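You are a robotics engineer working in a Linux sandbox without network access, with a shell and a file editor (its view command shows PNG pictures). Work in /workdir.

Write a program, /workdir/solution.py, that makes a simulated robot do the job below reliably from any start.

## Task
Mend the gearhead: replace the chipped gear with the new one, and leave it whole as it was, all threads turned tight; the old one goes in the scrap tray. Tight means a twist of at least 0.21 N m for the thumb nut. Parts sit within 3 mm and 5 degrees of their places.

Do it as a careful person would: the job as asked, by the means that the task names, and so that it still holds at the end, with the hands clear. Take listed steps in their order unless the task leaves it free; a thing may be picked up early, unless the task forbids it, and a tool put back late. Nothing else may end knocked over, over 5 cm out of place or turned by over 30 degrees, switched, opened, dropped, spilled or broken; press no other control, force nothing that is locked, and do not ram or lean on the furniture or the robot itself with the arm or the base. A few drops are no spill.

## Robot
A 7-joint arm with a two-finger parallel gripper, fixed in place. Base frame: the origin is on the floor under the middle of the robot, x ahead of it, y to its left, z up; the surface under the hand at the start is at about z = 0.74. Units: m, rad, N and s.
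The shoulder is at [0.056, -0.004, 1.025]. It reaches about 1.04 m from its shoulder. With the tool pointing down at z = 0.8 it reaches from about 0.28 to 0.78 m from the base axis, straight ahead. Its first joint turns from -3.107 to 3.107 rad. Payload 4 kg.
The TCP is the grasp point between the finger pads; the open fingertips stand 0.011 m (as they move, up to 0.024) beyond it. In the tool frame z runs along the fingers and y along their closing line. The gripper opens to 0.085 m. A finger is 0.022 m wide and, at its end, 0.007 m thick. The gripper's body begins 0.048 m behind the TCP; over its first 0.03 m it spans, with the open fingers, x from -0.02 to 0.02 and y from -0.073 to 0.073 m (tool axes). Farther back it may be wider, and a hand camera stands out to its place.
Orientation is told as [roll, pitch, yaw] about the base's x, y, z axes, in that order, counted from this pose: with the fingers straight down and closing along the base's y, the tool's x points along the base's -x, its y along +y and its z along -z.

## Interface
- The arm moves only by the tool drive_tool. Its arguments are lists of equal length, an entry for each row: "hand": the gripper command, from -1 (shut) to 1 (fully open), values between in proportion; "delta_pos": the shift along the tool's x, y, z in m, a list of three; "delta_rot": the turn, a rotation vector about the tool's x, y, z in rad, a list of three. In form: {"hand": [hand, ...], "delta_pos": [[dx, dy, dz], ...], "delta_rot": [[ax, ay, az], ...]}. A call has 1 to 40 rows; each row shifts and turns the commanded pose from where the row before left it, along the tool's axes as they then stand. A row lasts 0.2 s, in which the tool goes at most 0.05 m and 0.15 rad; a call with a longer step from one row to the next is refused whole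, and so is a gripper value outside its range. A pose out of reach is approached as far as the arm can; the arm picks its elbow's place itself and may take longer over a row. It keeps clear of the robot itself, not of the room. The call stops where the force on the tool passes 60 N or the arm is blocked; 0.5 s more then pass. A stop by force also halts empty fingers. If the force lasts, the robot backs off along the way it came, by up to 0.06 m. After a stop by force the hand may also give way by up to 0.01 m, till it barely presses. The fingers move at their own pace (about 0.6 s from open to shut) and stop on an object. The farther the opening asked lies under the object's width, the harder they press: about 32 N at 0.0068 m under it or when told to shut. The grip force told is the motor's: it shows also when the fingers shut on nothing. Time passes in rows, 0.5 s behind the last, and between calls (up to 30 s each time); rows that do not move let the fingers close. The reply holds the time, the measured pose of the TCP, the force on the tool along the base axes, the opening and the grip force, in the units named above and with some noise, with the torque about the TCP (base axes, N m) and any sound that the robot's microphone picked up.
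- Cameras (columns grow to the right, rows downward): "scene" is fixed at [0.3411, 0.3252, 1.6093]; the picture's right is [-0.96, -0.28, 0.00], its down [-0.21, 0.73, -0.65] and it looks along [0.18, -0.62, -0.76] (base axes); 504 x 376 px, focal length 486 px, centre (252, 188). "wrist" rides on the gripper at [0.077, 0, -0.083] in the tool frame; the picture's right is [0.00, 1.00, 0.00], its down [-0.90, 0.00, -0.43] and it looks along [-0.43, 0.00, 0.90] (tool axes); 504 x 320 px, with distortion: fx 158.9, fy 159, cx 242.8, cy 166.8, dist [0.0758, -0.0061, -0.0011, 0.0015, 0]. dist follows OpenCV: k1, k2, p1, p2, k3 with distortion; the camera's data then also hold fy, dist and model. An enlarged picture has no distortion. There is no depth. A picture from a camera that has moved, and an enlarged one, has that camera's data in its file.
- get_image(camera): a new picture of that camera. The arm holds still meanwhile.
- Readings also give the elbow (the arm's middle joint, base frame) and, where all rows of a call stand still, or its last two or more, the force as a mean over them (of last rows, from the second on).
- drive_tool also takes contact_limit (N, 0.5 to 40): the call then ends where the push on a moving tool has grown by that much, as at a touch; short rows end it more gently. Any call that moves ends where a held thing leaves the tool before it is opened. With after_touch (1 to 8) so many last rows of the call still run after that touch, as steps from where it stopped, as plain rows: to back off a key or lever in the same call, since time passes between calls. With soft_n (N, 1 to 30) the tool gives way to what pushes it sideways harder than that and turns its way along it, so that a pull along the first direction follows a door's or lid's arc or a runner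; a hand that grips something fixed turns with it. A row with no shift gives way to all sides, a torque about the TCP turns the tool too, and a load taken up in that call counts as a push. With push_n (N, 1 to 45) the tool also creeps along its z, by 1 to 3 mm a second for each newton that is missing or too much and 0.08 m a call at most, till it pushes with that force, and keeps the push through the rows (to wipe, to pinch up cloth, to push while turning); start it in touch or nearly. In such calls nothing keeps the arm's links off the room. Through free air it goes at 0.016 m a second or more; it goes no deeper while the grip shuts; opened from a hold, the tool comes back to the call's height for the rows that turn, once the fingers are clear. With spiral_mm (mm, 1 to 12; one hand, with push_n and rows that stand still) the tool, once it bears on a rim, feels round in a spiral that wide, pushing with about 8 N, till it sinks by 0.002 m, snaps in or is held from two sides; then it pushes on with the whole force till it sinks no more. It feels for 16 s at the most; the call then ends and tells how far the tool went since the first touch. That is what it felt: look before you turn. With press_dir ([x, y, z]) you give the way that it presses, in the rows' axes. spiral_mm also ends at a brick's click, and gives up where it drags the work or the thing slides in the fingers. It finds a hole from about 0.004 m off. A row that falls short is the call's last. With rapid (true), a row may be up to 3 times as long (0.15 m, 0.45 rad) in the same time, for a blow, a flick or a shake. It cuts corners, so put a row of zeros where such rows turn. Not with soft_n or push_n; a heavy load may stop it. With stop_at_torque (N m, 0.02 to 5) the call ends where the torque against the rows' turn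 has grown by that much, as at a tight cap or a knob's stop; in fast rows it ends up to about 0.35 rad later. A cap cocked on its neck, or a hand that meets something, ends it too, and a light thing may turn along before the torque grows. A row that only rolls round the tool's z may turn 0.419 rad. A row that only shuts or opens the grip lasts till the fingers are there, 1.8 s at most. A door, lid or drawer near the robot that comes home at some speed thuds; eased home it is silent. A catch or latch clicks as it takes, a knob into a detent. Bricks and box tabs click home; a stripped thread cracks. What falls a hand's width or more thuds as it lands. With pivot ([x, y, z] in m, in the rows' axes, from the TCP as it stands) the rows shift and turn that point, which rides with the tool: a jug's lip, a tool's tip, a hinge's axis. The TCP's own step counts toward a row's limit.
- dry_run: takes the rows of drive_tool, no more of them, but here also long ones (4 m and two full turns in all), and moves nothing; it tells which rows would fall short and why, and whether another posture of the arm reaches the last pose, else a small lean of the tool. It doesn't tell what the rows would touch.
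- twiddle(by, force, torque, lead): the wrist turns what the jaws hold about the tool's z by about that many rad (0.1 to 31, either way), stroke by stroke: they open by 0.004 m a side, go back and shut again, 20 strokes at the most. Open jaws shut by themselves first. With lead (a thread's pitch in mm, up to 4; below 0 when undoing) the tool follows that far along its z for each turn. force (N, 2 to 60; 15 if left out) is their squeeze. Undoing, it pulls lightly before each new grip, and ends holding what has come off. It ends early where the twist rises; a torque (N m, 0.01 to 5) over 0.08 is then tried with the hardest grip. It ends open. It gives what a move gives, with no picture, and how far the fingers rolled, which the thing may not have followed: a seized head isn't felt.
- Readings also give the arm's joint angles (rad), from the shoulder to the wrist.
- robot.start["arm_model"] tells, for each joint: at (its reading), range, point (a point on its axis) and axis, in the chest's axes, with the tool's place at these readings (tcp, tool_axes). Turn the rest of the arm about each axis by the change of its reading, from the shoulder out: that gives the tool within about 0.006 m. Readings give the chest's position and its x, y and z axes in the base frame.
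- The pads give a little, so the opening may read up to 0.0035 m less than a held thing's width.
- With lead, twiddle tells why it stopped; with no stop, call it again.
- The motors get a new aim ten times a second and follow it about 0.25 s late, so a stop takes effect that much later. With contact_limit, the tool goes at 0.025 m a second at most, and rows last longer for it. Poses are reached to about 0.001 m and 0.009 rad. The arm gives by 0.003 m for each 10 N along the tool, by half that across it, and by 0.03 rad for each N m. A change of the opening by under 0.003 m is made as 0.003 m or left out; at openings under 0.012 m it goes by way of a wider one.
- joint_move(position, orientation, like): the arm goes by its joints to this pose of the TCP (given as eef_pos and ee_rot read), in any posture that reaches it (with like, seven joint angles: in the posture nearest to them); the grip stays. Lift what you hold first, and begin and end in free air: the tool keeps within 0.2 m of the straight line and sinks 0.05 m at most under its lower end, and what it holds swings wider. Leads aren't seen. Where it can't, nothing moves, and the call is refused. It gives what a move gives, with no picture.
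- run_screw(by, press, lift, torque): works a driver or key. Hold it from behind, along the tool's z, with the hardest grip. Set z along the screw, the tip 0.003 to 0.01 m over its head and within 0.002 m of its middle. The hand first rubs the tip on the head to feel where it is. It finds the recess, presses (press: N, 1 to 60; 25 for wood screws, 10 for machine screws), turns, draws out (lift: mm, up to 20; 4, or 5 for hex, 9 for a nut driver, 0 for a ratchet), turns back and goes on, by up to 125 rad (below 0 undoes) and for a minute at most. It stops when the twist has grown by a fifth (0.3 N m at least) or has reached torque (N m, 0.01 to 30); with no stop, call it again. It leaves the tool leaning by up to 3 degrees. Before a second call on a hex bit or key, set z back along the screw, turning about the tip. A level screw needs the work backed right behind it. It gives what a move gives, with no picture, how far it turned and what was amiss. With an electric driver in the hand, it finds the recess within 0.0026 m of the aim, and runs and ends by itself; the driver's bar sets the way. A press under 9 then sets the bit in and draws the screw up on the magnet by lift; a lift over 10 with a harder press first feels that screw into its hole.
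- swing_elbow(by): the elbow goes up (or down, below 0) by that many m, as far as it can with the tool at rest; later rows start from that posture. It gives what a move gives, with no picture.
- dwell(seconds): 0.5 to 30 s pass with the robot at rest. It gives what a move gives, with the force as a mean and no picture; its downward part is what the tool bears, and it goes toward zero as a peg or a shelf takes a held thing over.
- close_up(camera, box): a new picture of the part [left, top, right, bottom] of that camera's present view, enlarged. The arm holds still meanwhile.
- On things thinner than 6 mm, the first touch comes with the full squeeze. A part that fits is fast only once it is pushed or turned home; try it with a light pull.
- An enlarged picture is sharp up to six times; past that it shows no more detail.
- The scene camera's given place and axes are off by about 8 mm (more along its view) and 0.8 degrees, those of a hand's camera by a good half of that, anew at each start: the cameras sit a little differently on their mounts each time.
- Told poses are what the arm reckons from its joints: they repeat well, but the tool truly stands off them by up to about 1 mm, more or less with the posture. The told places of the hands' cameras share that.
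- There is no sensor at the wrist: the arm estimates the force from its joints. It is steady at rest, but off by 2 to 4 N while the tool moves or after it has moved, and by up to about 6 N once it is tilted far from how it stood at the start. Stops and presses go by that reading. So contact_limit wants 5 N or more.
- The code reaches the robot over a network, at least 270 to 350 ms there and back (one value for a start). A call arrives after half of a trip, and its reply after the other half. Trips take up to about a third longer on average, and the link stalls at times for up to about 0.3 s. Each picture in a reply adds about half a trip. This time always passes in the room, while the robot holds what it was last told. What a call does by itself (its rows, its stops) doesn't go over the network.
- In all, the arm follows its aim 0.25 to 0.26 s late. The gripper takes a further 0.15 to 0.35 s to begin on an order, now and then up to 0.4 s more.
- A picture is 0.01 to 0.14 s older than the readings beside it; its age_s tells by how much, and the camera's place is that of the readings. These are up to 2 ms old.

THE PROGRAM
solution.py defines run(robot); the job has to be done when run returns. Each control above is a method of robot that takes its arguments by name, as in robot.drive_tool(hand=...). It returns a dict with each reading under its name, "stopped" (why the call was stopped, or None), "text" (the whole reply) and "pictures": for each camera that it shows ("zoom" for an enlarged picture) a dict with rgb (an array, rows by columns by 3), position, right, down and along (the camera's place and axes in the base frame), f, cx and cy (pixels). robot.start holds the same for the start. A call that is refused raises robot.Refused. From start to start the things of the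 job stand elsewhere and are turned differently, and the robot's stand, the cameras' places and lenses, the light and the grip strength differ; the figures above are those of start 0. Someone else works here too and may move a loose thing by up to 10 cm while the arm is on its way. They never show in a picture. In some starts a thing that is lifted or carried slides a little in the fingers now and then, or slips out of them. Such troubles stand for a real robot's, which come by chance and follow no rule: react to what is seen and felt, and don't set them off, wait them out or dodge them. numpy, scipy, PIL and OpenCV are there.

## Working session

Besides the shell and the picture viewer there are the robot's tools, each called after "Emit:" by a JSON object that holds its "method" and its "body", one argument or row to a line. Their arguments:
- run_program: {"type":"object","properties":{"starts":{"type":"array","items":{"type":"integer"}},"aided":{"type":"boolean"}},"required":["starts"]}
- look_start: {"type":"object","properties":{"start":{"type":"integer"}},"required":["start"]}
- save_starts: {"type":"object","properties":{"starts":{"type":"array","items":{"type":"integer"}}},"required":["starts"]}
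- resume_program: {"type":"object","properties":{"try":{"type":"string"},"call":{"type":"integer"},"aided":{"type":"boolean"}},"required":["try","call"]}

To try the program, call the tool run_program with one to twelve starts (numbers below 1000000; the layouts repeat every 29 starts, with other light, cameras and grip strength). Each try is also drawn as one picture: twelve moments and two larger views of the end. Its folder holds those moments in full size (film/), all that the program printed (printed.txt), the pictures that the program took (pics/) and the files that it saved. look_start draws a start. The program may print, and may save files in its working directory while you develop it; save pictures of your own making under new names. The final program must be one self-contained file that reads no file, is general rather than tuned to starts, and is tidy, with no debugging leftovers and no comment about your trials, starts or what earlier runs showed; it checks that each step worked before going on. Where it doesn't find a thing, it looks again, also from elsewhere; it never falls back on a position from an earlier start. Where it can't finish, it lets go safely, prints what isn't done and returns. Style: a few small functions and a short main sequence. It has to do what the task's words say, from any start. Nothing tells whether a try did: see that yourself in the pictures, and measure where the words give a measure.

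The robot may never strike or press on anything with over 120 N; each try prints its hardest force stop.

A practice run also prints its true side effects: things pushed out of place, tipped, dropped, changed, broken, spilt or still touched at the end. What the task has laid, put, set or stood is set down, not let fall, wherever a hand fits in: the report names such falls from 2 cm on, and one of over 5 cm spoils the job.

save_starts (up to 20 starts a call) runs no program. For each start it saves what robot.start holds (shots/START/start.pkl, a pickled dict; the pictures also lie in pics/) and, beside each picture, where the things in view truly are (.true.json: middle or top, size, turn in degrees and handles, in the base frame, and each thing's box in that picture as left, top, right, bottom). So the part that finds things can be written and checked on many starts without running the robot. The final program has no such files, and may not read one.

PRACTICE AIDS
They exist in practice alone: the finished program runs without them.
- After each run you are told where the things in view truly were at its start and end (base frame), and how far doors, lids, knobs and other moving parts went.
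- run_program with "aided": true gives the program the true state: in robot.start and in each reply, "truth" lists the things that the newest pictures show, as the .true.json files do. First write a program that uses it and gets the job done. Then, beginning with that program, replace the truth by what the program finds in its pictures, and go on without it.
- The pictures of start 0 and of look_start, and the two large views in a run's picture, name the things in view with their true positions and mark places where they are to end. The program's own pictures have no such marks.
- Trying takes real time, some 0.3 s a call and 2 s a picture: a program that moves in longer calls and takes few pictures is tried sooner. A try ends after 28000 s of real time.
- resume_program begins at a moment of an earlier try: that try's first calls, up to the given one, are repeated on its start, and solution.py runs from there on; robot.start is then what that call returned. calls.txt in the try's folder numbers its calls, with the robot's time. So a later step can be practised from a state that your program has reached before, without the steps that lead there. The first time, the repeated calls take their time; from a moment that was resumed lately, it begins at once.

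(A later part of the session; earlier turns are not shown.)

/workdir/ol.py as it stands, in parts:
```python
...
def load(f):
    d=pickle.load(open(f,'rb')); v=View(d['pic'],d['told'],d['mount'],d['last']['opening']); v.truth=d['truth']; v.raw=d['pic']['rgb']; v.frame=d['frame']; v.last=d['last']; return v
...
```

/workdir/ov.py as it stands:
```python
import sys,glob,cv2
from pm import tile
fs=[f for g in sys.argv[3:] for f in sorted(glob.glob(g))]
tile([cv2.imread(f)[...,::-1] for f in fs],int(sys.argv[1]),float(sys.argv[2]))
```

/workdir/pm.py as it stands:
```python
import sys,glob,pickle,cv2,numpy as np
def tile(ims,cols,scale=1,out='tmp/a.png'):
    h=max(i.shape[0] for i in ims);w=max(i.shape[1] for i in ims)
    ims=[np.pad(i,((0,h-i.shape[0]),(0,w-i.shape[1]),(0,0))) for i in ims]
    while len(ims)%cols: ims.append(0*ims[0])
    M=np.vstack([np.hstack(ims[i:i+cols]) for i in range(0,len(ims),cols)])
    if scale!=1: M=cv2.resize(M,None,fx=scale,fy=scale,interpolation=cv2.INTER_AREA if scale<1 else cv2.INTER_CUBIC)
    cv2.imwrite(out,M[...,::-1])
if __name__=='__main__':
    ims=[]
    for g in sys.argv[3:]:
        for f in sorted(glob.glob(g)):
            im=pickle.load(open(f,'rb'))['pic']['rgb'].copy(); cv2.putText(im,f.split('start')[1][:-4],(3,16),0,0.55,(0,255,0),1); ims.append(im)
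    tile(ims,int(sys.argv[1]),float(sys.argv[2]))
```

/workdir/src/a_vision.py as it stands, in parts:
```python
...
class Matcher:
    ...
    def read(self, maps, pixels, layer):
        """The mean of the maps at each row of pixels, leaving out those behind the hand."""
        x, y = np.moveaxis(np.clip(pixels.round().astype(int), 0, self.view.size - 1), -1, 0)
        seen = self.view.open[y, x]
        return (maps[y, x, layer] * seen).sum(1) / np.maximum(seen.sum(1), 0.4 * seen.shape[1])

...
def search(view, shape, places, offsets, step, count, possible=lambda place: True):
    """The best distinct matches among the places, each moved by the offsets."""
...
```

```bash
cd /workdir && cat > drops.py <<'EOF'
import sys,glob,re
for run in sorted(glob.glob(sys.argv[1])):
    L=open(run+'/log.txt').read().split('\n')
    print('==',run)
    for i,l in enumerate(L):
        if l.startswith('DROP') or (l.startswith('LETGO') and 'True' in l and not any(x.startswith('DROP') for x in L[max(i-8,0):i])):
            name=re.search(r'(thumb nut|guide plate|gear cover|spacer bush|chipped gear|new gear)',l)[1]
            print(i+1,l[:110])
            for j in range(i,min(i+40,len(L))):
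                if L[j].startswith('   TRUTH '+name): print('      ',L[j].strip())
                if L[j].startswith('< survey'): break
EOF
python3 drops.py 'runs/012_*'
```

```text
== runs/012_start87
193 DROP left thumb nut at [-0.0776 -0.0363  0.0951] call 96
       TRUTH thumb nut [-0.528  -0.8535 -0.7244] yaw 19.0 tilt 90 [-0.006, 0.035]
       TRUTH thumb nut [0.0768 0.0009 0.0796] yaw -90.0 tilt 0 [0.811, 0.827]
== runs/012_start88
178 DROP left thumb nut at [-0.0766 -0.0511  0.0911] call 87
       TRUTH thumb nut [-0.1305 -0.0624  0.009 ] yaw 107.0 tilt 0 [0.74, 0.756]
       TRUTH thumb nut [ 0.0766 -0.0005  0.08  ] yaw -135.0 tilt 0 [0.811, 0.827]
362 DROP right thumb nut at [ 0.0728 -0.0685  0.0852] call 175
       TRUTH thumb nut [-0.0639 -0.1499  0.009 ] yaw 82.0 tilt 0 [0.74, 0.756]
       TRUTH thumb nut [-0.2513 -0.0873 -0.731 ] yaw -106.0 tilt 0 [0.0, 0.016]
== runs/012_start89
218 DROP left thumb nut at [-0.0761 -0.0337  0.095 ] call 98
       TRUTH thumb nut [-0.0624 -0.057   0.0146] yaw -61.0 tilt 149 [0.737, 0.772]
       TRUTH thumb nut [0.0755 0.0002 0.0796] yaw -90.0 tilt 0 [0.811, 0.827]
590 DROP spacer bush at [-0.0083 -0.0602  0.0526] call 250
       TRUTH spacer bush [-0.0064 -0.0559  0.0066] yaw -90.0 tilt 0 [0.74, 0.752]
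662 DROP chipped gear at [-0.0085 -0.0684  0.047 ] call 270
       TRUTH chipped gear [-0.0094 -0.0789  0.0176] yaw -94.0 tilt 24 [0.737, 0.777]
== runs/012_start90
179 DROP left thumb nut at [-0.0777 -0.0177  0.0951] call 87
       TRUTH thumb nut [-0.0844 -0.1141  0.016 ] yaw -176.0 tilt 90 [0.736, 0.774]
       TRUTH thumb nut [0.0769 0.0003 0.08  ] yaw -135.0 tilt 0 [0.811, 0.827]
== runs/012_start91
188 DROP left thumb nut at [-0.0774 -0.0697  0.0861] call 94
       TRUTH thumb nut [-0.0921 -0.1631  0.0093] yaw -140.0 tilt 180 [0.74, 0.756]
       TRUTH thumb nut [0.0778 0.0008 0.0803] yaw -135.0 tilt 0 [0.811, 0.827]
267 LETGO left thumb nut slipped True local [-0.1651 -0.0907  0.0267]
       TRUTH thumb nut [-0.1443 -0.0896  0.0093] yaw 32.0 tilt 0 [0.74, 0.756]
       TRUTH thumb nut [0.0778 0.0008 0.0803] yaw -135.0 tilt 0 [0.811, 0.827]
409 DROP right thumb nut at [ 0.0729 -0.0352  0.0951] call 194
       TRUTH thumb nut [-0.0701 -0.1483  0.0093] yaw 34.0 tilt 0 [0.74, 0.756]
       TRUTH thumb nut [ 0.0211 -0.0756  0.0093] yaw 170.0 tilt 180 [0.74, 0.756]
505 DROP guide plate at [-0.0006 -0.0516  0.0951] call 219
       TRUTH guide plate [ 0.0048 -0.1017  0.0213] yaw -112.0 tilt 170 [0.748, 0.773]
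625 DROP gear cover at [-0.0003 -0.0176  0.0952] call 254
       TRUTH gear cover [-0.0256 -0.1377  0.0243] yaw -153.0 tilt 138 [0.724, 0.802]
761 LETGO gear cover slipped True local [ 0.1139 -0.1535  0.0748]
       TRUTH gear cover [ 0.0798 -0.1414  0.0243] yaw -142.0 tilt 138 [0.724, 0.802]
== runs/012_start92
348 DROP guide plate at [-0.0001 -0.0767  0.0817] call 174
       TRUTH guide plate [-0.0017 -0.0755  0.0052] yaw -135.0 tilt 0 [0.74, 0.749]
406 DROP gear cover at [0.0001 0.0001 0.095 ] call 189
       TRUTH gear cover [0.0005 0.0002 0.0592] yaw -135.0 tilt 0 [0.774, 0.823]
556 DROP chipped gear at [-0.0078  0.0595  0.061 ] call 236
       TRUTH chipped gear [-0.0072  0.0928  0.0122] yaw -81.0 tilt 0 [0.74, 0.762]
== runs/012_start93
437 DROP spacer bush at [-0.0082 -0.016   0.07  ] call 204
       TRUTH spacer bush [-0.004  -0.0243  0.0394] yaw -85.0 tilt 146 [0.769, 0.79]
534 DROP chipped gear at [-0.0088  0.0178  0.07  ] call 236
       TRUTH chipped gear [-0.0621  0.1187  0.0114] yaw 23.0 tilt 0 [0.74, 0.762]
== runs/012_start94
201 DROP left thumb nut at [-0.0758 -0.0511  0.0908] call 94
       TRUTH thumb nut [-0.1101 -0.0833  0.009 ] yaw -159.0 tilt 0 [0.74, 0.756]
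       TRUTH thumb nut [0.0772 0.0011 0.08  ] yaw -135.0 tilt 0 [0.811, 0.827]
554 DROP chipped gear at [-0.0078 -0.0177  0.0701] call 232
       TRUTH chipped gear [-0.0239 -0.0238  0.045 ] yaw -123.0 tilt 85 [0.754, 0.815]
760 LETGO chipped gear slipped True local [ 0.1806 -0.195   0.0385]
       TRUTH chipped gear [ 0.1665 -0.1798  0.012 ] yaw 24.0 tilt 0 [0.74, 0.762]
== runs/012_start95
286 DROP right thumb nut at [ 0.0764 -0.0001  0.095 ] call 154
       TRUTH thumb nut [-0.1357 -0.1061  0.009 ] yaw 3.0 tilt 0 [0.74, 0.756]
       TRUTH thumb nut [0.0758 0.0006 0.087 ] yaw 98.0 tilt 0 [0.818, 0.834]
531 DROP chipped gear at [-0.0078 -0.0004  0.0605] call 234
       TRUTH chipped gear [-0.0077 -0.0008  0.034 ] yaw -136.0 tilt 0 [0.762, 0.784]
== runs/012_start96
384 DROP guide plate at [ 0.0001 -0.0348  0.095 ] call 184
       TRUTH guide plate [ 0.0102 -0.0974  0.0046] yaw -131.0 tilt 180 [0.74, 0.749]
527 DROP spacer bush at [-0.0079 -0.0432  0.0637] call 225
       TRUTH spacer bush [-0.0075 -0.0641  0.0096] yaw -134.0 tilt 90 [0.74, 0.757]
== runs/012_start97
190 DROP left thumb nut at [-0.0764 -0.0342  0.095 ] call 94
       TRUTH thumb nut [-1.015  -0.1561 -0.7244] yaw -111.0 tilt 90 [-0.006, 0.035]
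       TRUTH thumb nut [ 0.0757 -0.0011  0.0796] yaw -90.0 tilt 0 [0.811, 0.827]
== runs/012_start98
300 DROP right thumb nut at [ 0.0761 -0.0168  0.095 ] call 158
       TRUTH thumb nut [-0.1378 -0.0894  0.0093] yaw 4.0 tilt 0 [0.74, 0.756]
       TRUTH thumb nut [ 0.1364 -0.0615  0.0093] yaw -32.0 tilt 0 [0.74, 0.756]
396 DROP guide plate at [-0.0001 -0.0186  0.0952] call 183
       TRUTH guide plate [-0.0017 -0.0132  0.0803] yaw -135.0 tilt 44 [0.802, 0.837]
```

```bash
cd /workdir && cat > lg.sh <<'EOF'
#!/bin/bash
# lg.sh run from to
sed -n "$2,$3p" runs/$1/log.txt | grep -v "FIT\|close_up\|TRUTH\|^> observe\|^< survey\|^> survey\|hand at" | sed 's/; the commanded.*//; s/ F \[[^]]*\]//' | cut -c1-${4:-190}
EOF
chmod +x lg.sh; ./lg.sh 012_start90 179 400 260
```

```text
DROP left thumb nut at [-0.0777 -0.0177  0.0951] call 87
  #88 drive 2 t 197.1 [0.3833, -0.4585, 0.8621] [0.002, -0.003, -1.461] o 0.0392 g 0.1 j7 2.039   
< carry TROUBLE DROPPED
< put TROUBLE DROPPED
< set_down TROUBLE DROPPED
LETGO left thumb nut slipped True local [-0.0774 -0.0352  0.0955]
> let_go t 197.1 call 88
  #89 drive 1 t 198.6 [0.3833, -0.4586, 0.8621] [0.002, -0.003, -1.461] o 0.0424 g 0.2 j7 2.039   
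  #90 drive 1 t 199.7 [0.3834, -0.4583, 0.8661] [0.002, -0.003, -1.461] o 0.042 g 0.0 j7 2.042   
  #91 drive 19 t 204.3 [0.3838, -0.4231, 1.0598] [-0.001, 0.002, 2.36] o 0.0424 g 0.1 j7 -0.098   
> locate left thumb nut t 204.3 call 92
  #93 drive 7 t 207.2 [0.3844, -0.4569, 0.8649] [0.005, -0.005, 1.834] o 0.0852 g 0.1 j7 -0.614   
< observe None
  #95 drive 11 t 211.1 [0.3844, -0.456, 1.0594] [0.0, 0.0, 0.79] o 0.0852 g 0.1 j7 -1.477   
> guesses left thumb nut t 211.1 call 95
< guesses ['[0.3299 -0.3934 0.7414] yaw 0.0 tilt 18.0', '[0.3244 -0.3932 0.7633] yaw 40.5 tilt 54.0', '[0.3349 -0.3928 0.7633] yaw -36.1 tilt 54.0', '[0.3332 -0.4021 0.7602] yaw -177.8 tilt 126.0', '[0.3300 -0.3911 0.7605] yaw 27.4 tilt 144.0']
< observe None
< observe None
< observe None
< observe None
< observe None
  #102 drive 13 t 229.9 [0.384, -0.4571, 1.0586] [0.0, -0.002, 2.358] o 0.0852 g 0.0 j7 -0.033   
> guesses left thumb nut t 229.9 call 102
< guesses ['[0.3359 -0.3917 0.7633] yaw 20.2 tilt 54.0', '[0.3342 -0.4024 0.7414] yaw 147.7 tilt 18.0', '[0.3389 -0.3964 0.7742] yaw 0.0 tilt 162.0', '[0.3275 -0.4013 0.7633] yaw 81.0 tilt 54.0', '[0.3367 -0.3935 0.7414] yaw -15.3 tilt 18.0']
< observe None
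< observe None
< observe None
< observe None
< observe None
  #109 drive 13 t 250.1 [0.3844, -0.4575, 1.0586] [0.0, 0.002, -2.353] o 0.0852 g 0.1 j7 1.426   
> guesses left thumb nut t 250.1 call 109
< guesses ['[0.3012 -0.5884 0.8189] yaw 147.7 tilt 18.0', '[0.3059 -0.5794 0.8189] yaw 0.0 tilt 18.0', '[0.3098 -0.5904 0.8211] yaw -141.0 tilt 36.0', '[0.3042 -0.5824 0.8362] yaw 147.7 tilt 162.0', '[0.2944 -0.5908 0.8288] yaw 121.4 tilt 72.0']
< observe None
< observe None
< observe None
< observe None
< observe None
  #116 drive 25 t 273.6 [0.2835, -0.4654, 1.0596] [0.0, 0.0, 0.782] o 0.0852 g 0.1 j7 -1.318   
> guesses left thumb nut t 273.6 call 116
< guesses ['[0.3006 -0.5910 0.8189] yaw -134.9 tilt 18.0', '[0.3276 -0.3935 0.7414] yaw 12.8 tilt 18.0', '[0.3074 -0.5977 0.8253] yaw -134.9 tilt 54.0', '[0.3374 -0.3956 0.7436] yaw -80.2 tilt 36.0', '[0.3270 -0.4055 0.7569] yaw -150.2 tilt 18.0']
< observe None
< observe None
< observe None
< observe None
< observe None
  #123 drive 6 t 293.5 [0.4249, -0.3243, 1.0592] [0.002, 0.002, 0.784] o 0.0852 g 0.1 j7 -1.73   
> guesses left thumb nut t 293.5 call 123
< guesses ['[0.3365 -0.3924 0.7605] yaw -52.8 tilt 144.0', '[0.3288 -0.3916 0.7414] yaw 62.1 tilt 18.0', '[0.3316 -0.3943 0.7742] yaw 111.3 tilt 162.0', '[0.3315 -0.4036 0.7536] yaw 179.1 tilt 90.0', '[0.3336 -0.3879 0.7478] yaw -13.5 tilt 54.0']
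< observe None
< observe None
< observe None
< observe [0.3324 -0.4042 0.7501] yaw -176.1 tilt 91.5| truth [ 0.333 -0.396] foot 0.736 yaw -176.0 tilt 90 err [-0.6 -8.2]
< observe None
  #130 drive 7 t 310.8 [0.3324, -0.4047, 0.8227] [0.002, -0.002, 0.785] o 0.0852 g 0.1 j7 -1.543   
< observe [0.3343 -0.4024 0.7533] yaw -176.9 tilt 91.9| truth [ 0.333 -0.396] foot 0.736 yaw -176.0 tilt 90 err [ 1.3 -6.4]
> pinch left thumb nut t 310.8 call 131
  #132 drive 31 t 319.6 [0.3322, -0.3662, 0.8233] [0.0, -0.55, -1.51] o 0.0452 g 0.0 j7 0.775   
  #133 drive 21 t 324.6 [0.3334, -0.3827, 0.7685] [0.002, -0.552, -1.513] o 0.0452 g 0.1 j7 0.588 {'contact_limit': 7}  
  #134 drive 1 t 326.5 [0.3335, -0.3826, 0.7687] [0.002, -0.552, -1.513] o 0.0304 g 38.5 j7 0.586   
< pinch in hand [0.0088 -0.0004 -0.0235] yaw -90.1 tilt 60.3 at [0.3343 -0.4024 0.7533] yaw -176.9 tilt 91.9 | truth [ 0.333 -0.396] foot 0.736 yaw -176.0 tilt 90 err [ 1.3 -6.4]
> set_down t 326.5 call 134
> put t 326.5 call 134
> carry t 326.5 call 134
  #135 drive 3 t 328.4 [0.3329, -0.382, 0.7967] [0.002, -0.552, -1.513] o 0.0304 g 38.8 j7 0.698 {'contact_limit': 20}  
  #136 drive 12 t 333.0 [0.4121, -0.3642, 0.7959] [-0.036, 0.745, -0.827] o 0.0304 g 38.6 j7 3.056   ['out of reach, approached as far as the arm can: row 12 (row 12: joint 6, 7 at its end (1 is at the shoulder); short by 0.004 m and 0.052 rad)']
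< carry [0.4074 -0.3563 0.7394] yaw -135.0 tilt 15.0
> lower t 333.0 call 136
  #137 drive 20 t 337.4 [0.4119, -0.3653, 0.7666] [-0.036, 0.747, -0.827] o 0.0304 g 38.7 j7 3.061 {'contact_limit': 7} stopped in row 18: the force on the tool changed by as much as was asked
< lower True over 0.0020
> release t 337.4 call 137
  #138 drive 1 t 338.8 [0.4119, -0.3652, 0.7665] [-0.036, 0.749, -0.827] o 0.0504 g 0.0 j7 3.061   
  #139 drive 3 t 340.0 [0.4153, -0.3681, 0.7736] [-0.035, 0.735, -0.827] o 0.0504 g 0.1 j7 3.065   ['out of reach, approached as far as the arm can: row 2 (row 2: joint 6, 7 at its end (1 is at the shoulder); short by 0.012 m and 0.0 rad)']
< put TROUBLE the arm fell short of its aim
< set_down TROUBLE the arm fell short of its aim
> let_go t 340.0 call 139
  #140 drive 1 t 341.4 [0.4153, -0.3681, 0.7735] [-0.037, 0.735, -0.827] o 0.0624 g 0.2 j7 3.065   
  #141 drive 5 t 343.0 [0.4141, -0.3662, 0.803] [-0.035, 0.733, -0.827] o 0.0624 g 0.2 j7 3.056   ['out of reach, approached as far as the arm can: row 4 (row 4: joint 6, 7 at its end (1 is at the shoulder); short by 0.01 m and 0.0 rad)']
< let_go TROUBLE the arm fell short of its aim
< set_aside TROUBLE the arm fell short of its aim
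  #142 drive 4 t 344.0 [0.4127, -0.3648, 0.8242] [-0.035, 0.719, -0.825] o 0.0624 g 0.1 j7 3.06   ['out of reach, approached as far as the arm can: row 1 (row 1: joint 6, 7 at its end (1 is at the shoulder); short by 0.012 m and 0.0 rad)']
```

```bash
cd /workdir && python3 ov.py 4 0.75 runs/012_start90/o009[7-9].png runs/012_start90/o010[4-8].png runs/012_start90/o012[5-8].png runs/012_start90/o0131.png && python3 - <<'EOF'
import pickle
s=pickle.load(open('/workdir/'+__import__('glob').glob('shots/*/start.pkl')[0],'rb'))
print(s['arm_model'])
EOF
```

```text
{'at': [-1.91829, 0.21433, 0.01082, 1.62961, -0.00279, 1.29713, -1.21405], 'range': [[-3.05433, 3.05433], [-2.19911, 2.19911], [-3.05433, 3.05433], [0.03491, 2.53073], [-3.05433, 3.05433], [-2.04204, 2.04204], [-3.05433, 3.05433]], 'point': [[0.06, 0.0, -0.1284], [0.0549, 0.0018, 0.0], [0.0337, -0.0381, 0.2056], [0.0245, -0.0823, 0.4111], [-0.04, -0.2725, 0.3549], [-0.0757, -0.3681, 0.3263], [-0.0755, -0.3683, 0.1589]], 'axis': [[0.0, 0.0, 1.0], [0.9402, -0.3405, 0.0], [0.0724, 0.1999, -0.9771], [0.9366, -0.3504, -0.0023], [0.338, 0.9017, 0.2697], [0.9363, -0.3511, 0.0004], [-0.0002, 0.0007, 1.0]], 'slides': [False, False, False, False, False, False, False], 'tcp': [-0.0754, -0.3684, 0.0168], 'tool_axes': [[-1.0, 0.0021, -0.0002], [0.0021, 1.0, -0.0007], [0.0002, -0.0007, -1.0]]}
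```

View /workdir/tmp/a.png

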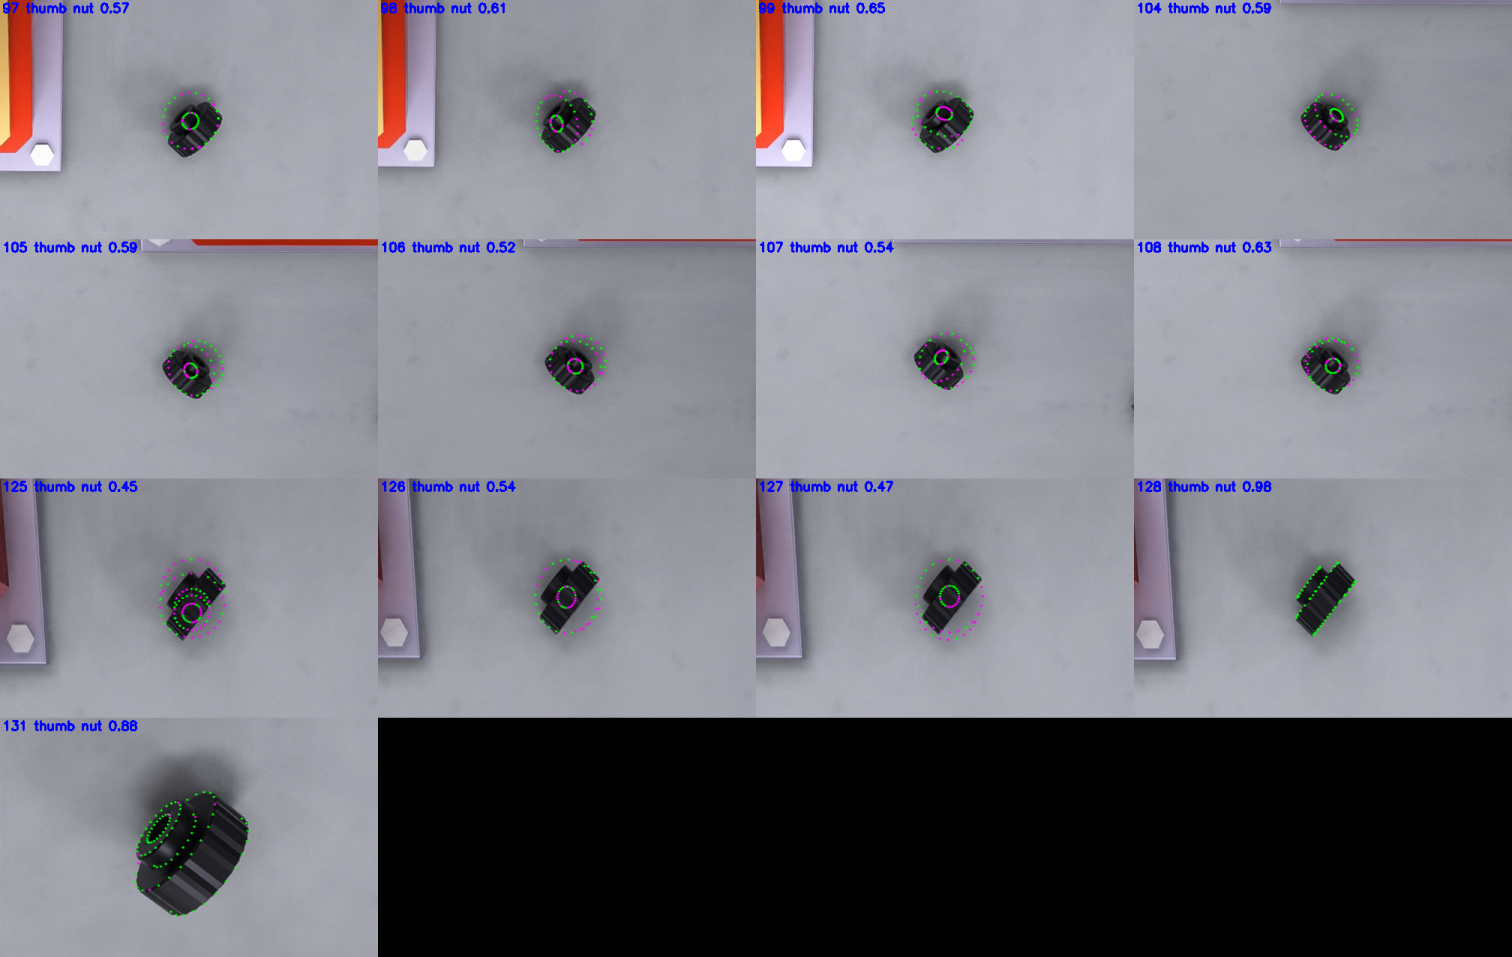

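```bash
cd /workdir && for r in 87 88 97; do grep -n "^< observe \[" runs/012_start$r/log.txt | tail -4 | cut -c1-170; done; ./lg.sh 012_start89 662 860 170 | grep -v "observe None"
```

```text
241:< observe [0.4775 -0.2163 0.8290] yaw -92.4 tilt 88.1| truth [ 0.53  -0.256] foot 0.811 yaw -90.0 tilt 0 err [-52.5  39.7]
246:< observe [0.4992 -0.2241 0.8059] yaw 89.7 tilt 91.0| truth [ 0.53  -0.256] foot 0.811 yaw -90.0 tilt 0 err [-30.8  31.9]
252:< observe [0.4773 -0.2205 0.8137] yaw -90.0 tilt 88.9| truth [ 0.53  -0.256] foot 0.811 yaw -90.0 tilt 0 err [-52.7  35.5]
277:< observe [0.4982 -0.2039 0.8031] yaw -89.7 tilt 94.3| truth [ 0.53  -0.256] foot 0.811 yaw -90.0 tilt 0 err [-31.8  52.1]
680:< observe [0.1837 -0.6287 0.7852] yaw -42.4 tilt 62.3| truth [ 0.223 -0.386] foot 0.74 yaw 82.0 tilt 0 err [ -39.3 -242.7]
705:< observe [0.1708 -0.6208 0.7927] yaw -43.8 tilt 61.9| truth [ 0.223 -0.386] foot 0.74 yaw 82.0 tilt 0 err [ -52.2 -234.8]
730:< observe [0.1681 -0.6172 0.7912] yaw -44.0 tilt 62.2| truth [ 0.223 -0.386] foot 0.74 yaw 82.0 tilt 0 err [ -54.9 -231.2]
755:< observe [0.1666 -0.6181 0.7942] yaw -44.1 tilt 62.3| truth [ 0.223 -0.386] foot 0.74 yaw 82.0 tilt 0 err [ -56.4 -232.1]
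569:< observe [0.5340 -0.0913 0.7595] yaw 90.1 tilt 73.9| truth [ 0.48  -0.206] foot 0.811 yaw -90.0 tilt 0 err [ 54.  114.7]
574:< observe [0.5362 -0.1100 0.7670] yaw 89.8 tilt 74.0| truth [ 0.48  -0.206] foot 0.811 yaw -90.0 tilt 0 err [56.2 96. ]
579:< observe [0.5272 -0.2109 0.7529] yaw 89.4 tilt 105.5| truth [ 0.48  -0.206] foot 0.811 yaw -90.0 tilt 0 err [47.2 -4.9]
585:< observe [0.5110 -0.2068 0.7854] yaw 89.9 tilt 96.5| truth [ 0.48  -0.206] foot 0.811 yaw -90.0 tilt 0 err [31.  -0.8]
DROP chipped gear at [-0.0085 -0.0684  0.047 ] call 270
  #271 drive 6 t 605.5 [0.3948, -0.0731, 0.8248] [-0.003, 0.002, 1.569] o 0.0288 g 0.0 j7 0.75   
< carry TROUBLE DROPPED
< put TROUBLE DROPPED
LETGO chipped gear slipped True local [-0.0081 -0.0853  0.0475]
> let_go t 605.5 call 271
  #272 drive 1 t 606.7 [0.3948, -0.0731, 0.8247] [-0.002, 0.002, 1.569] o 0.0328 g 0.1 j7 0.752   
  #273 drive 14 t 610.3 [0.4206, 0.0196, 1.0604] [-0.003, 0.002, 3.14] o 0.0328 g 0.1 j7 2.159   
> locate chipped gear t 610.3 call 274
  #275 drive 19 t 615.5 [0.3946, -0.072, 0.8215] [0.0, -0.003, 0.778] o 0.0852 g 0.0 j7 0.145   
  #277 drive 7 t 625.4 [0.3948, -0.0723, 1.0598] [-0.005, 0.0, 1.569] o 0.0852 g 0.1 j7 1.131   
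> guesses chipped gear t 625.4 call 277
< guesses ['[0.4050 -0.0759 0.7463] yaw -113.8 tilt 18.0', '[0.4036 -0.0753 0.7614] yaw 0.0 tilt 180.0', '[0.4064 -0.0783 0.7633] yaw -137.3 tilt 126.0', '[0.4036 -0.0724
< observe [0.4056 -0.0739 0.7453] yaw -114.6 tilt 24.0| truth [ 0.401 -0.071] foot 0.737 yaw -94.0 tilt 24 err [ 4.6 -2.9]
< observe [0.4055 -0.0738 0.7452] yaw -1.7 tilt 23.4| truth [ 0.401 -0.071] foot 0.737 yaw -94.0 tilt 24 err [ 4.5 -2.8]
< observe [0.3718 -0.1839 0.7962] yaw -143.0 tilt 90.4
  #284 drive 7 t 676.5 [0.4053, -0.0727, 0.83] [0.002, 0.0, 1.569] o 0.0852 g 0.1 j7 0.799   
< observe [0.4055 -0.0729 0.7474] yaw -114.6 tilt 24.3| truth [ 0.401 -0.071] foot 0.737 yaw -94.0 tilt 24 err [ 4.5 -1.9]
> locate scrap tray t 676.5 call 285
  #286 drive 3 t 686.0 [0.3301, -0.1381, 0.853] [-0.004, 0.0, 1.569] o 0.0852 g 0.1 j7 1.018   
< observe [0.3301 -0.1388 0.7394] yaw -143.1 tilt 0.0| truth [ 0.331 -0.138] foot 0 yaw -143.0 tilt None err [-0.9 -0.8]
> pinch chipped gear t 686.0 call 287
  #288 drive 11 t 691.0 [0.4037, -0.0723, 0.8151] [0.005, -0.005, 2.874] o 0.0604 g 0.1 j7 1.92   
  #289 drive 18 t 693.8 [0.4041, -0.0724, 0.7937] [0.0, 0.002, 2.873] o 0.0604 g 0.4 j7 1.876 {'contact_limit': 7} stopped in row 10: the force on the tool changed by as 
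  #290 drive 1 t 694.8 [0.4038, -0.0725, 0.7959] [-0.002, 0.002, 2.873] o 0.0604 g 0.0 j7 1.88   
  #291 drive 1 t 696.4 [0.4036, -0.0723, 0.7957] [-0.002, 0.002, 2.873] o 0.0 g 29.7 j7 1.88   
< pinch TROUBLE the fingers missed it
> let_go t 696.4 call 291
  #292 drive 1 t 697.8 [0.4035, -0.0723, 0.7957] [-0.002, 0.002, 2.873] o 0.012 g 0.1 j7 1.88   
  #293 drive 3 t 699.2 [0.4036, -0.0724, 0.8225] [-0.002, 0.004, 2.873] o 0.012 g 0.1 j7 1.929   
  #294 drive 8 t 701.6 [0.4194, 0.0198, 1.0592] [-0.002, 0.0, 3.137] o 0.012 g 0.2 j7 2.257   
> locate chipped gear t 701.6 call 295
  #296 drive 13 t 705.5 [0.4051, -0.0726, 0.8326] [0.005, 0.0, 1.567] o 0.0848 g 0.1 j7 0.908   
< observe [0.4039 -0.0719 0.7471] yaw -117.4 tilt 22.8| truth [ 0.399 -0.07 ] foot 0.738 yaw -97.0 tilt 23 err [ 4.9 -1.9]
> locate scrap tray t 705.5 call 297
  #298 drive 3 t 716.0 [0.3292, -0.1382, 0.853] [0.002, 0.0, 1.569] o 0.0848 g 0.1 j7 1.154   
< observe [0.3303 -0.1386 0.7394] yaw -143.1 tilt 0.0| truth [ 0.331 -0.138] foot 0 yaw -143.0 tilt None err [-0.7 -0.6]
> pinch chipped gear t 716.0 call 299
  #300 drive 10 t 720.5 [0.4021, -0.0705, 0.8163] [0.003, -0.005, 2.836] o 0.0608 g 0.0 j7 1.941   
  #301 drive 18 t 723.4 [0.4023, -0.0709, 0.7936] [-0.002, 0.001, 2.834] o 0.0608 g 0.1 j7 1.892 {'contact_limit': 7} stopped in row 10: the force on the tool changed by 
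  #302 drive 1 t 724.4 [0.4023, -0.0712, 0.796] [-0.002, 0.001, 2.833] o 0.0608 g 0.1 j7 1.897   
  #303 drive 1 t 726.2 [0.4026, -0.0711, 0.796] [-0.002, 0.001, 2.833] o 0.0 g 27.2 j7 1.897   
< pinch TROUBLE the fingers missed it
> let_go t 726.2 call 303
  #304 drive 1 t 727.5 [0.4026, -0.0711, 0.796] [-0.002, 0.001, 2.833] o 0.012 g 0.1 j7 1.897   
  #305 drive 3 t 729.0 [0.4019, -0.0712, 0.8218] [-0.002, 0.001, 2.834] o 0.012 g 0.0 j7 1.951   
  #306 drive 8 t 731.3 [0.4199, 0.0194, 1.0599] [-0.003, -0.005, 3.138] o 0.012 g 0.0 j7 2.342   
> locate chipped gear t 731.3 call 307
  #308 drive 13 t 735.3 [0.4037, -0.0728, 0.8333] [0.0, 0.002, 1.565] o 0.0852 g 0.1 j7 0.984   
< observe [0.4039 -0.0719 0.7468] yaw -117.4 tilt 22.9| truth [ 0.399 -0.07 ] foot 0.738 yaw -97.0 tilt 23 err [ 4.9 -1.9]
> locate scrap tray t 735.3 call 309
  #310 drive 3 t 745.4 [0.3297, -0.1385, 0.8532] [-0.004, -0.002, 1.569] o 0.0852 g 0.0 j7 1.253   
< observe [0.3304 -0.1388 0.7394] yaw -143.1 tilt 0.0| truth [ 0.331 -0.138] foot 0 yaw -143.0 tilt None err [-0.6 -0.8]
> pinch chipped gear t 745.4 call 311
  #312 drive 10 t 750.0 [0.4027, -0.0716, 0.8166] [0.0, -0.002, 2.827] o 0.0604 g 0.1 j7 1.99   
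  #313 drive 18 t 752.8 [0.4025, -0.0719, 0.7937] [0.004, -0.003, 2.824] o 0.0604 g 0.1 j7 1.939 {'contact_limit': 7} stopped in row 10: the force on the tool changed by 
  #314 drive 1 t 753.8 [0.4021, -0.072, 0.7957] [0.002, -0.002, 2.824] o 0.0604 g 0.2 j7 1.944   
  #315 drive 1 t 755.6 [0.4023, -0.0721, 0.7958] [0.002, -0.002, 2.824] o 0.0 g 22.1 j7 1.944   
< pinch TROUBLE the fingers missed it
> let_go t 755.6 call 315
  #316 drive 1 t 757.0 [0.4023, -0.0721, 0.7958] [0.002, -0.002, 2.824] o 0.012 g 0.1 j7 1.944   
  #317 drive 3 t 758.4 [0.4024, -0.0718, 0.8216] [0.001, 0.0, 2.824] o 0.012 g 0.0 j7 2.002   
  #318 drive 8 t 760.8 [0.4192, 0.0199, 1.0605] [-0.002, 0.002, 3.142] o 0.012 g 0.1 j7 2.398   
> locate chipped gear t 760.8 call 319
  #320 drive 13 t 764.7 [0.4037, -0.0712, 0.8322] [0.003, -0.002, 1.567] o 0.0848 g 0.0 j7 1.049   
< observe [0.4040 -0.0719 0.7471] yaw -117.4 tilt 22.8| truth [ 0.399 -0.07 ] foot 0.738 yaw -97.0 tilt 23 err [ 5.  -1.9]
> locate scrap tray t 764.7 call 321
  #322 drive 3 t 773.7 [0.3301, -0.1389, 0.8528] [-0.004, -0.002, 1.574] o 0.0848 g 0.1 j7 1.326   
< observe [0.3305 -0.1387 0.7394] yaw -143.1 tilt 0.0| truth [ 0.331 -0.138] foot 0 yaw -143.0 tilt None err [-0.5 -0.7]
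> pinch chipped gear t 773.7 call 323
  #324 drive 10 t 778.1 [0.4028, -0.071, 0.8154] [0.0, -0.004, 2.82] o 0.0608 g 0.0 j7 2.03   
  #325 drive 18 t 781.0 [0.4027, -0.0712, 0.7934] [0.002, -0.003, 2.817] o 0.0608 g 0.1 j7 1.976 {'contact_limit': 7} stopped in row 10: the force on the tool changed by 
  #326 drive 1 t 782.0 [0.4023, -0.0714, 0.7959] [0.0, -0.002, 2.817] o 0.0608 g 0.1 j7 1.983   
  #327 drive 1 t 783.6 [0.4025, -0.0713, 0.796] [0.0, -0.002, 2.817] o 0.0 g 26.3 j7 1.983   
< pinch TROUBLE the fingers missed it
> let_go t 783.6 call 327
  #328 drive 1 t 785.0 [0.4025, -0.0713, 0.7959] [0.0, -0.002, 2.817] o 0.012 g 0.1 j7 1.983   
  #329 drive 3 t 786.4 [0.4029, -0.0716, 0.8217] [0.0, -0.002, 2.817] o 0.012 g 0.0 j7 2.044   
  #330 drive 8 t 788.8 [0.4187, 0.0198, 1.06] [0.005, 0.003, -3.142] o 0.012 g 0.1 j7 2.438   
```

```bash
cd /workdir && ./lg.sh 012_start98 396 600 230 | grep -v "observe None" | head -60; echo; ./lg.sh 012_start96 527 640 170 | grep -v "observe None" | head -40
```

```text
DROP guide plate at [-0.0001 -0.0186  0.0952] call 183
  #184 drive 2 t 434.6 [0.3267, -0.5134, 0.8579] [-0.002, 0.002, 0.782] o 0.0504 g 0.1 j7 -1.393   
< carry TROUBLE DROPPED
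< put TROUBLE DROPPED
< set_down TROUBLE DROPPED
LETGO guide plate slipped True local [ 0.0001 -0.0355  0.0952]
> let_go t 434.6 call 184
  #185 drive 1 t 436.1 [0.3267, -0.5135, 0.8578] [-0.002, 0.002, 0.782] o 0.0545 g 0.1 j7 -1.393   
  #186 drive 1 t 437.2 [0.3269, -0.5134, 0.8625] [-0.004, 0.002, 0.782] o 0.0545 g 0.1 j7 -1.391   
  #187 drive 13 t 440.6 [0.38, -0.4253, 1.0609] [0.0, -0.005, 2.353] o 0.0545 g 0.1 j7 -0.103   
> locate guide plate t 440.6 call 188
  #189 drive 14 t 444.9 [0.3263, -0.5122, 0.8614] [0.006, -0.007, 0.775] o 0.0853 g 0.0 j7 -1.395   
  #191 drive 6 t 449.9 [0.3263, -0.5125, 1.0598] [-0.001, -0.005, 0.779] o 0.0853 g 0.0 j7 -1.342   
> guesses guide plate t 449.9 call 191
< guesses ['[0.3423 -0.5349 0.8087] yaw 45.8 tilt 36.9', '[0.3325 -0.5320 0.8185] yaw 45.8 tilt 19.9', '[0.3438 -0.5305 0.8364] yaw 40.1 tilt 73.8']
< observe [0.3423 -0.5303 0.8160] yaw -135.4 tilt 44.1| truth [ 0.343 -0.527] foot 0.802 yaw -135.0 tilt 44 err [-0.7 -3.3]
  #196 drive 4 t 525.6 [0.3424, -0.5307, 0.9199] [0.0, -0.005, 0.779] o 0.0853 g 0.0 j7 -1.374   
< observe [0.3432 -0.5298 0.8158] yaw -135.3 tilt 44.2| truth [ 0.343 -0.527] foot 0.802 yaw -135.0 tilt 44 err [ 0.2 -2.8]
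> pinch guide plate t 525.6 call 197
  #198 drive 2 t 531.3 [0.3408, -0.5273, 0.8797] [0.004, 0.004, 0.778] o 0.0524 g 0.0 j7 -1.4   
  #199 drive 20 t 536.2 [0.3403, -0.5283, 0.8261] [0.004, 0.004, 0.778] o 0.0524 g 0.1 j7 -1.401 {'contact_limit': 7}  
  #200 drive 1 t 542.1 [0.3472, -0.5345, 0.8299] [-0.025, 0.0, 0.775] o 0.0288 g 41.8 j7 -1.403   
< pinch in hand [0.0004 0.0065 -0.0139] yaw -179.7 tilt 42.8 at [0.3432 -0.5298 0.8158] yaw -135.3 tilt 44.2 | truth [ 0.343 -0.527] foot 0.802 yaw -135.0 tilt 44 err [ 0.2 -2.8]
> set_down t 542.1 call 200
> put t 542.1 call 200
> carry t 542.1 call 200
  #201 drive 3 t 544.0 [0.347, -0.5341, 0.8323] [-0.024, 0.0, 0.773] o 0.0288 g 42.1 j7 -1.401 {'contact_limit': 20} stopped in row 3: the force on the tool changed by as much as was asked
< carry TROUBLE it caught on something as it was lifted
< put TROUBLE it caught on something as it was lifted
< set_down TROUBLE it caught on something as it was lifted
LETGO guide plate slipped False local [ 0.     -0.0116  0.0795]
> let_go t 544.0 call 201
> set_down t 544.0 call 201
> put t 544.0 call 201
> carry t 544.0 call 201
  #202 drive 3 t 545.9 [0.3469, -0.5336, 0.8544] [-0.023, 0.0, 0.773] o 0.0288 g 40.9 j7 -1.395 {'contact_limit': 20}  
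  #203 drive 31 t 548.0 [0.3447, -0.5318, 0.853] [-0.181, 0.023, 0.778] o 0.03 g 41.6 j7 -1.375  stopped in row 7: the arm was blocked (hand on something outside)
< carry TROUBLE stopped in row 7: the arm was blocked (hand on something outside)
< put TROUBLE stopped in row 7: the arm was blocked (hand on something outside)
< set_down TROUBLE stopped in row 7: the arm was blocked (hand on something outside)
> lower t 548.0 call 203
  #204 drive 40 t 550.0 [0.3448, -0.5319, 0.853] [-0.178, 0.023, 0.78] o 0.03 g 42.1 j7 -1.37 {'contact_limit': 7} stopped in row 5: the force on the tool changed by as much as was asked
< lower False over 0.0799
> release t 550.0 call 204
  #205 drive 1 t 551.6 [0.3437, -0.5308, 0.8532] [-0.194, 0.026, 0.78] o 0.0496 g 0.2 j7 -1.372   ['stops so far: 1']
  #206 drive 1 t 553.0 [0.3438, -0.5309, 0.8534] [-0.194, 0.026, 0.78] o 0.0616 g 0.0 j7 -1.372   ['stops so far: 1']
  #207 drive 6 t 555.0 [0.3434, -0.53, 0.9107] [-0.194, 0.026, 0.78] o 0.0616 g 0.1 j7 -1.353   ['stops so far: 1']
  #208 drive 13 t 558.5 [0.3773, -0.4216, 1.0599] [0.001, 0.017, 2.351] o 0.0616 g 0.0 j7 -0.089   ['stops so far: 1']
> locate guide plate t 558.5 call 209
  #210 drive 13 t 562.7 [0.3412, -0.5273, 0.9435] [-0.005, 0.0, 0.777] o 0.0853 g 0.1 j7 -1.375   ['stops so far: 1']
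  #212 drive 4 t 567.1 [0.3412, -0.5271, 1.0598] [-0.007, 0.002, 0.78] o 0.0853 g 0.1 j7 -1.339   ['stops so far: 1']
> guesses guide plate t 567.1 call 212
< guesses ['[0.3320 -0.5260 0.8207] yaw 45.8 tilt 72.0', '[0.3453 -0.5322 0.8062] yaw 45.8 tilt 90.0', '[0.4578 -0.6603 0.7668] yaw 68.8 tilt 54.5', '[0.4715 -0.5557 0.8029] yaw 51.6 tilt 58.0', '[0.4754 -0.6251 0.7925] yaw 80.2 t
< observe [0.3423 -0.5311 0.8158] yaw 45.8 tilt 90.0| truth [ 0.343 -0.526] foot 0.802 yaw -134.0 tilt 90 err [-0.7 -5.1]
< observe [0.4405 -0.6817 0.7573] yaw -118.6 tilt 63.4| truth [ 0.343 -0.526] foot 0.802 yaw -134.0 tilt 90 err [  97.5 -155.7]
  #219 drive 4 t 653.9 [0.3418, -0.5303, 0.9236] [-0.007, 0.002, 0.78] o 0.0853 g 0.2 j7 -1.368   ['stops so far: 1']
< observe [0.3421 -0.5308 0.8197] yaw 45.8 tilt 89.2| truth [ 0.343 -0.526] foot 0.802 yaw -134.0 tilt 90 err [-0.9 -4.8]
> pinch guide plate t 653.9 call 220
  #221 drive 2 t 659.0 [0.3385, -0.5269, 0.8904] [-0.003, 0.002, 0.798] o 0.0256 g 0.0 j7 -1.354   ['stops so far: 1']
  #222 drive 15 t 662.9 [0.3394, -0.5268, 0.8509] [-0.002, 0.002, 0.798] o 0.0256 g 0.0 j7 -1.377 {'contact_limit': 7}  ['stops so far: 1']

DROP spacer bush at [-0.0079 -0.0432  0.0637] call 225
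  #226 drive 4 t 587.2 [0.3228, -0.4946, 0.8241] [-0.005, 0.007, 0.789] o 0.0255 g 0.0 j7 -1.335   
< carry TROUBLE DROPPED
< put TROUBLE DROPPED
< set_down TROUBLE DROPPED
LETGO spacer bush slipped True local [-0.0085 -0.0516  0.0578]
> let_go t 587.2 call 226
  #227 drive 1 t 588.6 [0.3228, -0.4949, 0.8242] [0.004, 0.002, 0.789] o 0.0304 g 0.1 j7 -1.332   
  #228 drive 14 t 592.3 [0.3812, -0.4255, 1.061] [-0.005, -0.005, 2.358] o 0.0304 g 0.0 j7 -0.052   
> locate spacer bush t 592.3 call 229
  #230 drive 8 t 595.5 [0.3223, -0.4947, 0.8201] [-0.005, -0.007, 2.354] o 0.0847 g 0.0 j7 0.0   
  #232 drive 13 t 600.4 [0.3219, -0.4945, 1.0598] [0.0, 0.002, 0.789] o 0.0847 g 0.0 j7 -1.311   
> guesses spacer bush t 600.4 call 232
< guesses ['[0.4111 -0.5206 0.7633] yaw 52.0 tilt 72.0', '[0.4231 -0.5146 0.7478] yaw 52.0 tilt 72.0', '[0.3286 -0.5631 0.7704] yaw 0.0 tilt 0.0', '[0.3901 -0.5296 0.7943
< observe [0.4047 -0.5255 0.7664] yaw 45.6 tilt 76.5| truth [ 0.313 -0.486] foot 0.74 yaw -134.0 tilt 90 err [ 91.7 -39.5]
< observe [0.4124 -0.5232 0.7505] yaw 45.7 tilt 75.7| truth [ 0.313 -0.486] foot 0.74 yaw -134.0 tilt 90 err [ 99.4 -37.2]
< observe [0.4025 -0.5240 0.7773] yaw 46.0 tilt 76.6| truth [ 0.313 -0.486] foot 0.74 yaw -134.0 tilt 90 err [ 89.5 -38. ]
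< observe [0.4090 -0.5249 0.7558] yaw 45.7 tilt 75.8| truth [ 0.313 -0.486] foot 0.74 yaw -134.0 tilt 90 err [ 96.  -38.9]
  #239 drive 7 t 638.6 [0.4049, -0.527, 0.8348] [0.005, -0.002, 0.78] o 0.0847 g 0.1 j7 -1.417   
< observe [0.3978 -0.5366 0.7615] yaw 45.4 tilt 84.5
> pinch spacer bush t 638.6 call 240
  #241 drive 2 t 641.2 [0.4048, -0.527, 0.8479] [0.002, -0.002, 0.78] o 0.0339 g 0.0 j7 -1.415   
  #242 drive 1 t 642.3 [0.4023, -0.541, 0.8426] [0.002, -0.002, 0.782] o 0.0339 g 0.1 j7 -1.393   
  #243 drive 23 t 647.2 [0.4021, -0.5413, 0.7949] [0.004, -0.002, 0.782] o 0.0343 g 0.7 j7 -1.407 {'contact_limit': 7} stopped in row 21: the force on the tool changed by
  #244 drive 1 t 648.3 [0.4023, -0.5415, 0.7975] [0.0, -0.002, 0.782] o 0.0339 g 0.1 j7 -1.407   
  #245 drive 1 t 650.0 [0.4022, -0.5414, 0.797] [0.002, -0.002, 0.782] o 0.0 g 31.7 j7 -1.407   
< pinch TROUBLE the fingers missed it
> let_go t 650.0 call 245
  #246 drive 1 t 651.4 [0.4027, -0.5416, 0.7982] [0.0, 0.0, 0.782] o 0.0119 g 0.1 j7 -1.407   
  #247 drive 4 t 653.1 [0.402, -0.5418, 0.8303] [0.0, -0.002, 0.782] o 0.0119 g 0.0 j7 -1.4   
  #248 drive 16 t 657.2 [0.38, -0.4232, 1.0592] [0.004, 0.004, 2.36] o 0.0119 g 0.1 j7 -0.058   
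> locate spacer bush t 657.2 call 249
  #250 drive 14 t 661.4 [0.3982, -0.5359, 0.8434] [0.0, 0.0, 0.785] o 0.0851 g 0.1 j7 -1.4   
< observe [0.3864 -0.5483 0.7640] yaw 45.5 tilt 85.0
> pinch spacer bush t 661.4 call 251
  #252 drive 13 t 665.8 [0.391, -0.5522, 0.8292] [0.0, -0.004, 2.36] o 0.0336 g 0.2 j7 0.042   
  #253 drive 18 t 669.7 [0.3912, -0.552, 0.7972] [0.0, -0.004, 2.358] o 0.0336 g 0.6 j7 0.033 {'contact_limit': 7} stopped in row 15: the force on the tool changed by as 
  #254 drive 1 t 670.7 [0.3913, -0.5527, 0.7995] [0.0, -0.002, 2.358] o 0.0336 g 0.0 j7 0.035   
  #255 drive 1 t 672.1 [0.3912, -0.5523, 0.7991] [0.005, 0.005, 2.358] o 0.0 g 33.7 j7 0.03   
< pinch TROUBLE the fingers missed it
```

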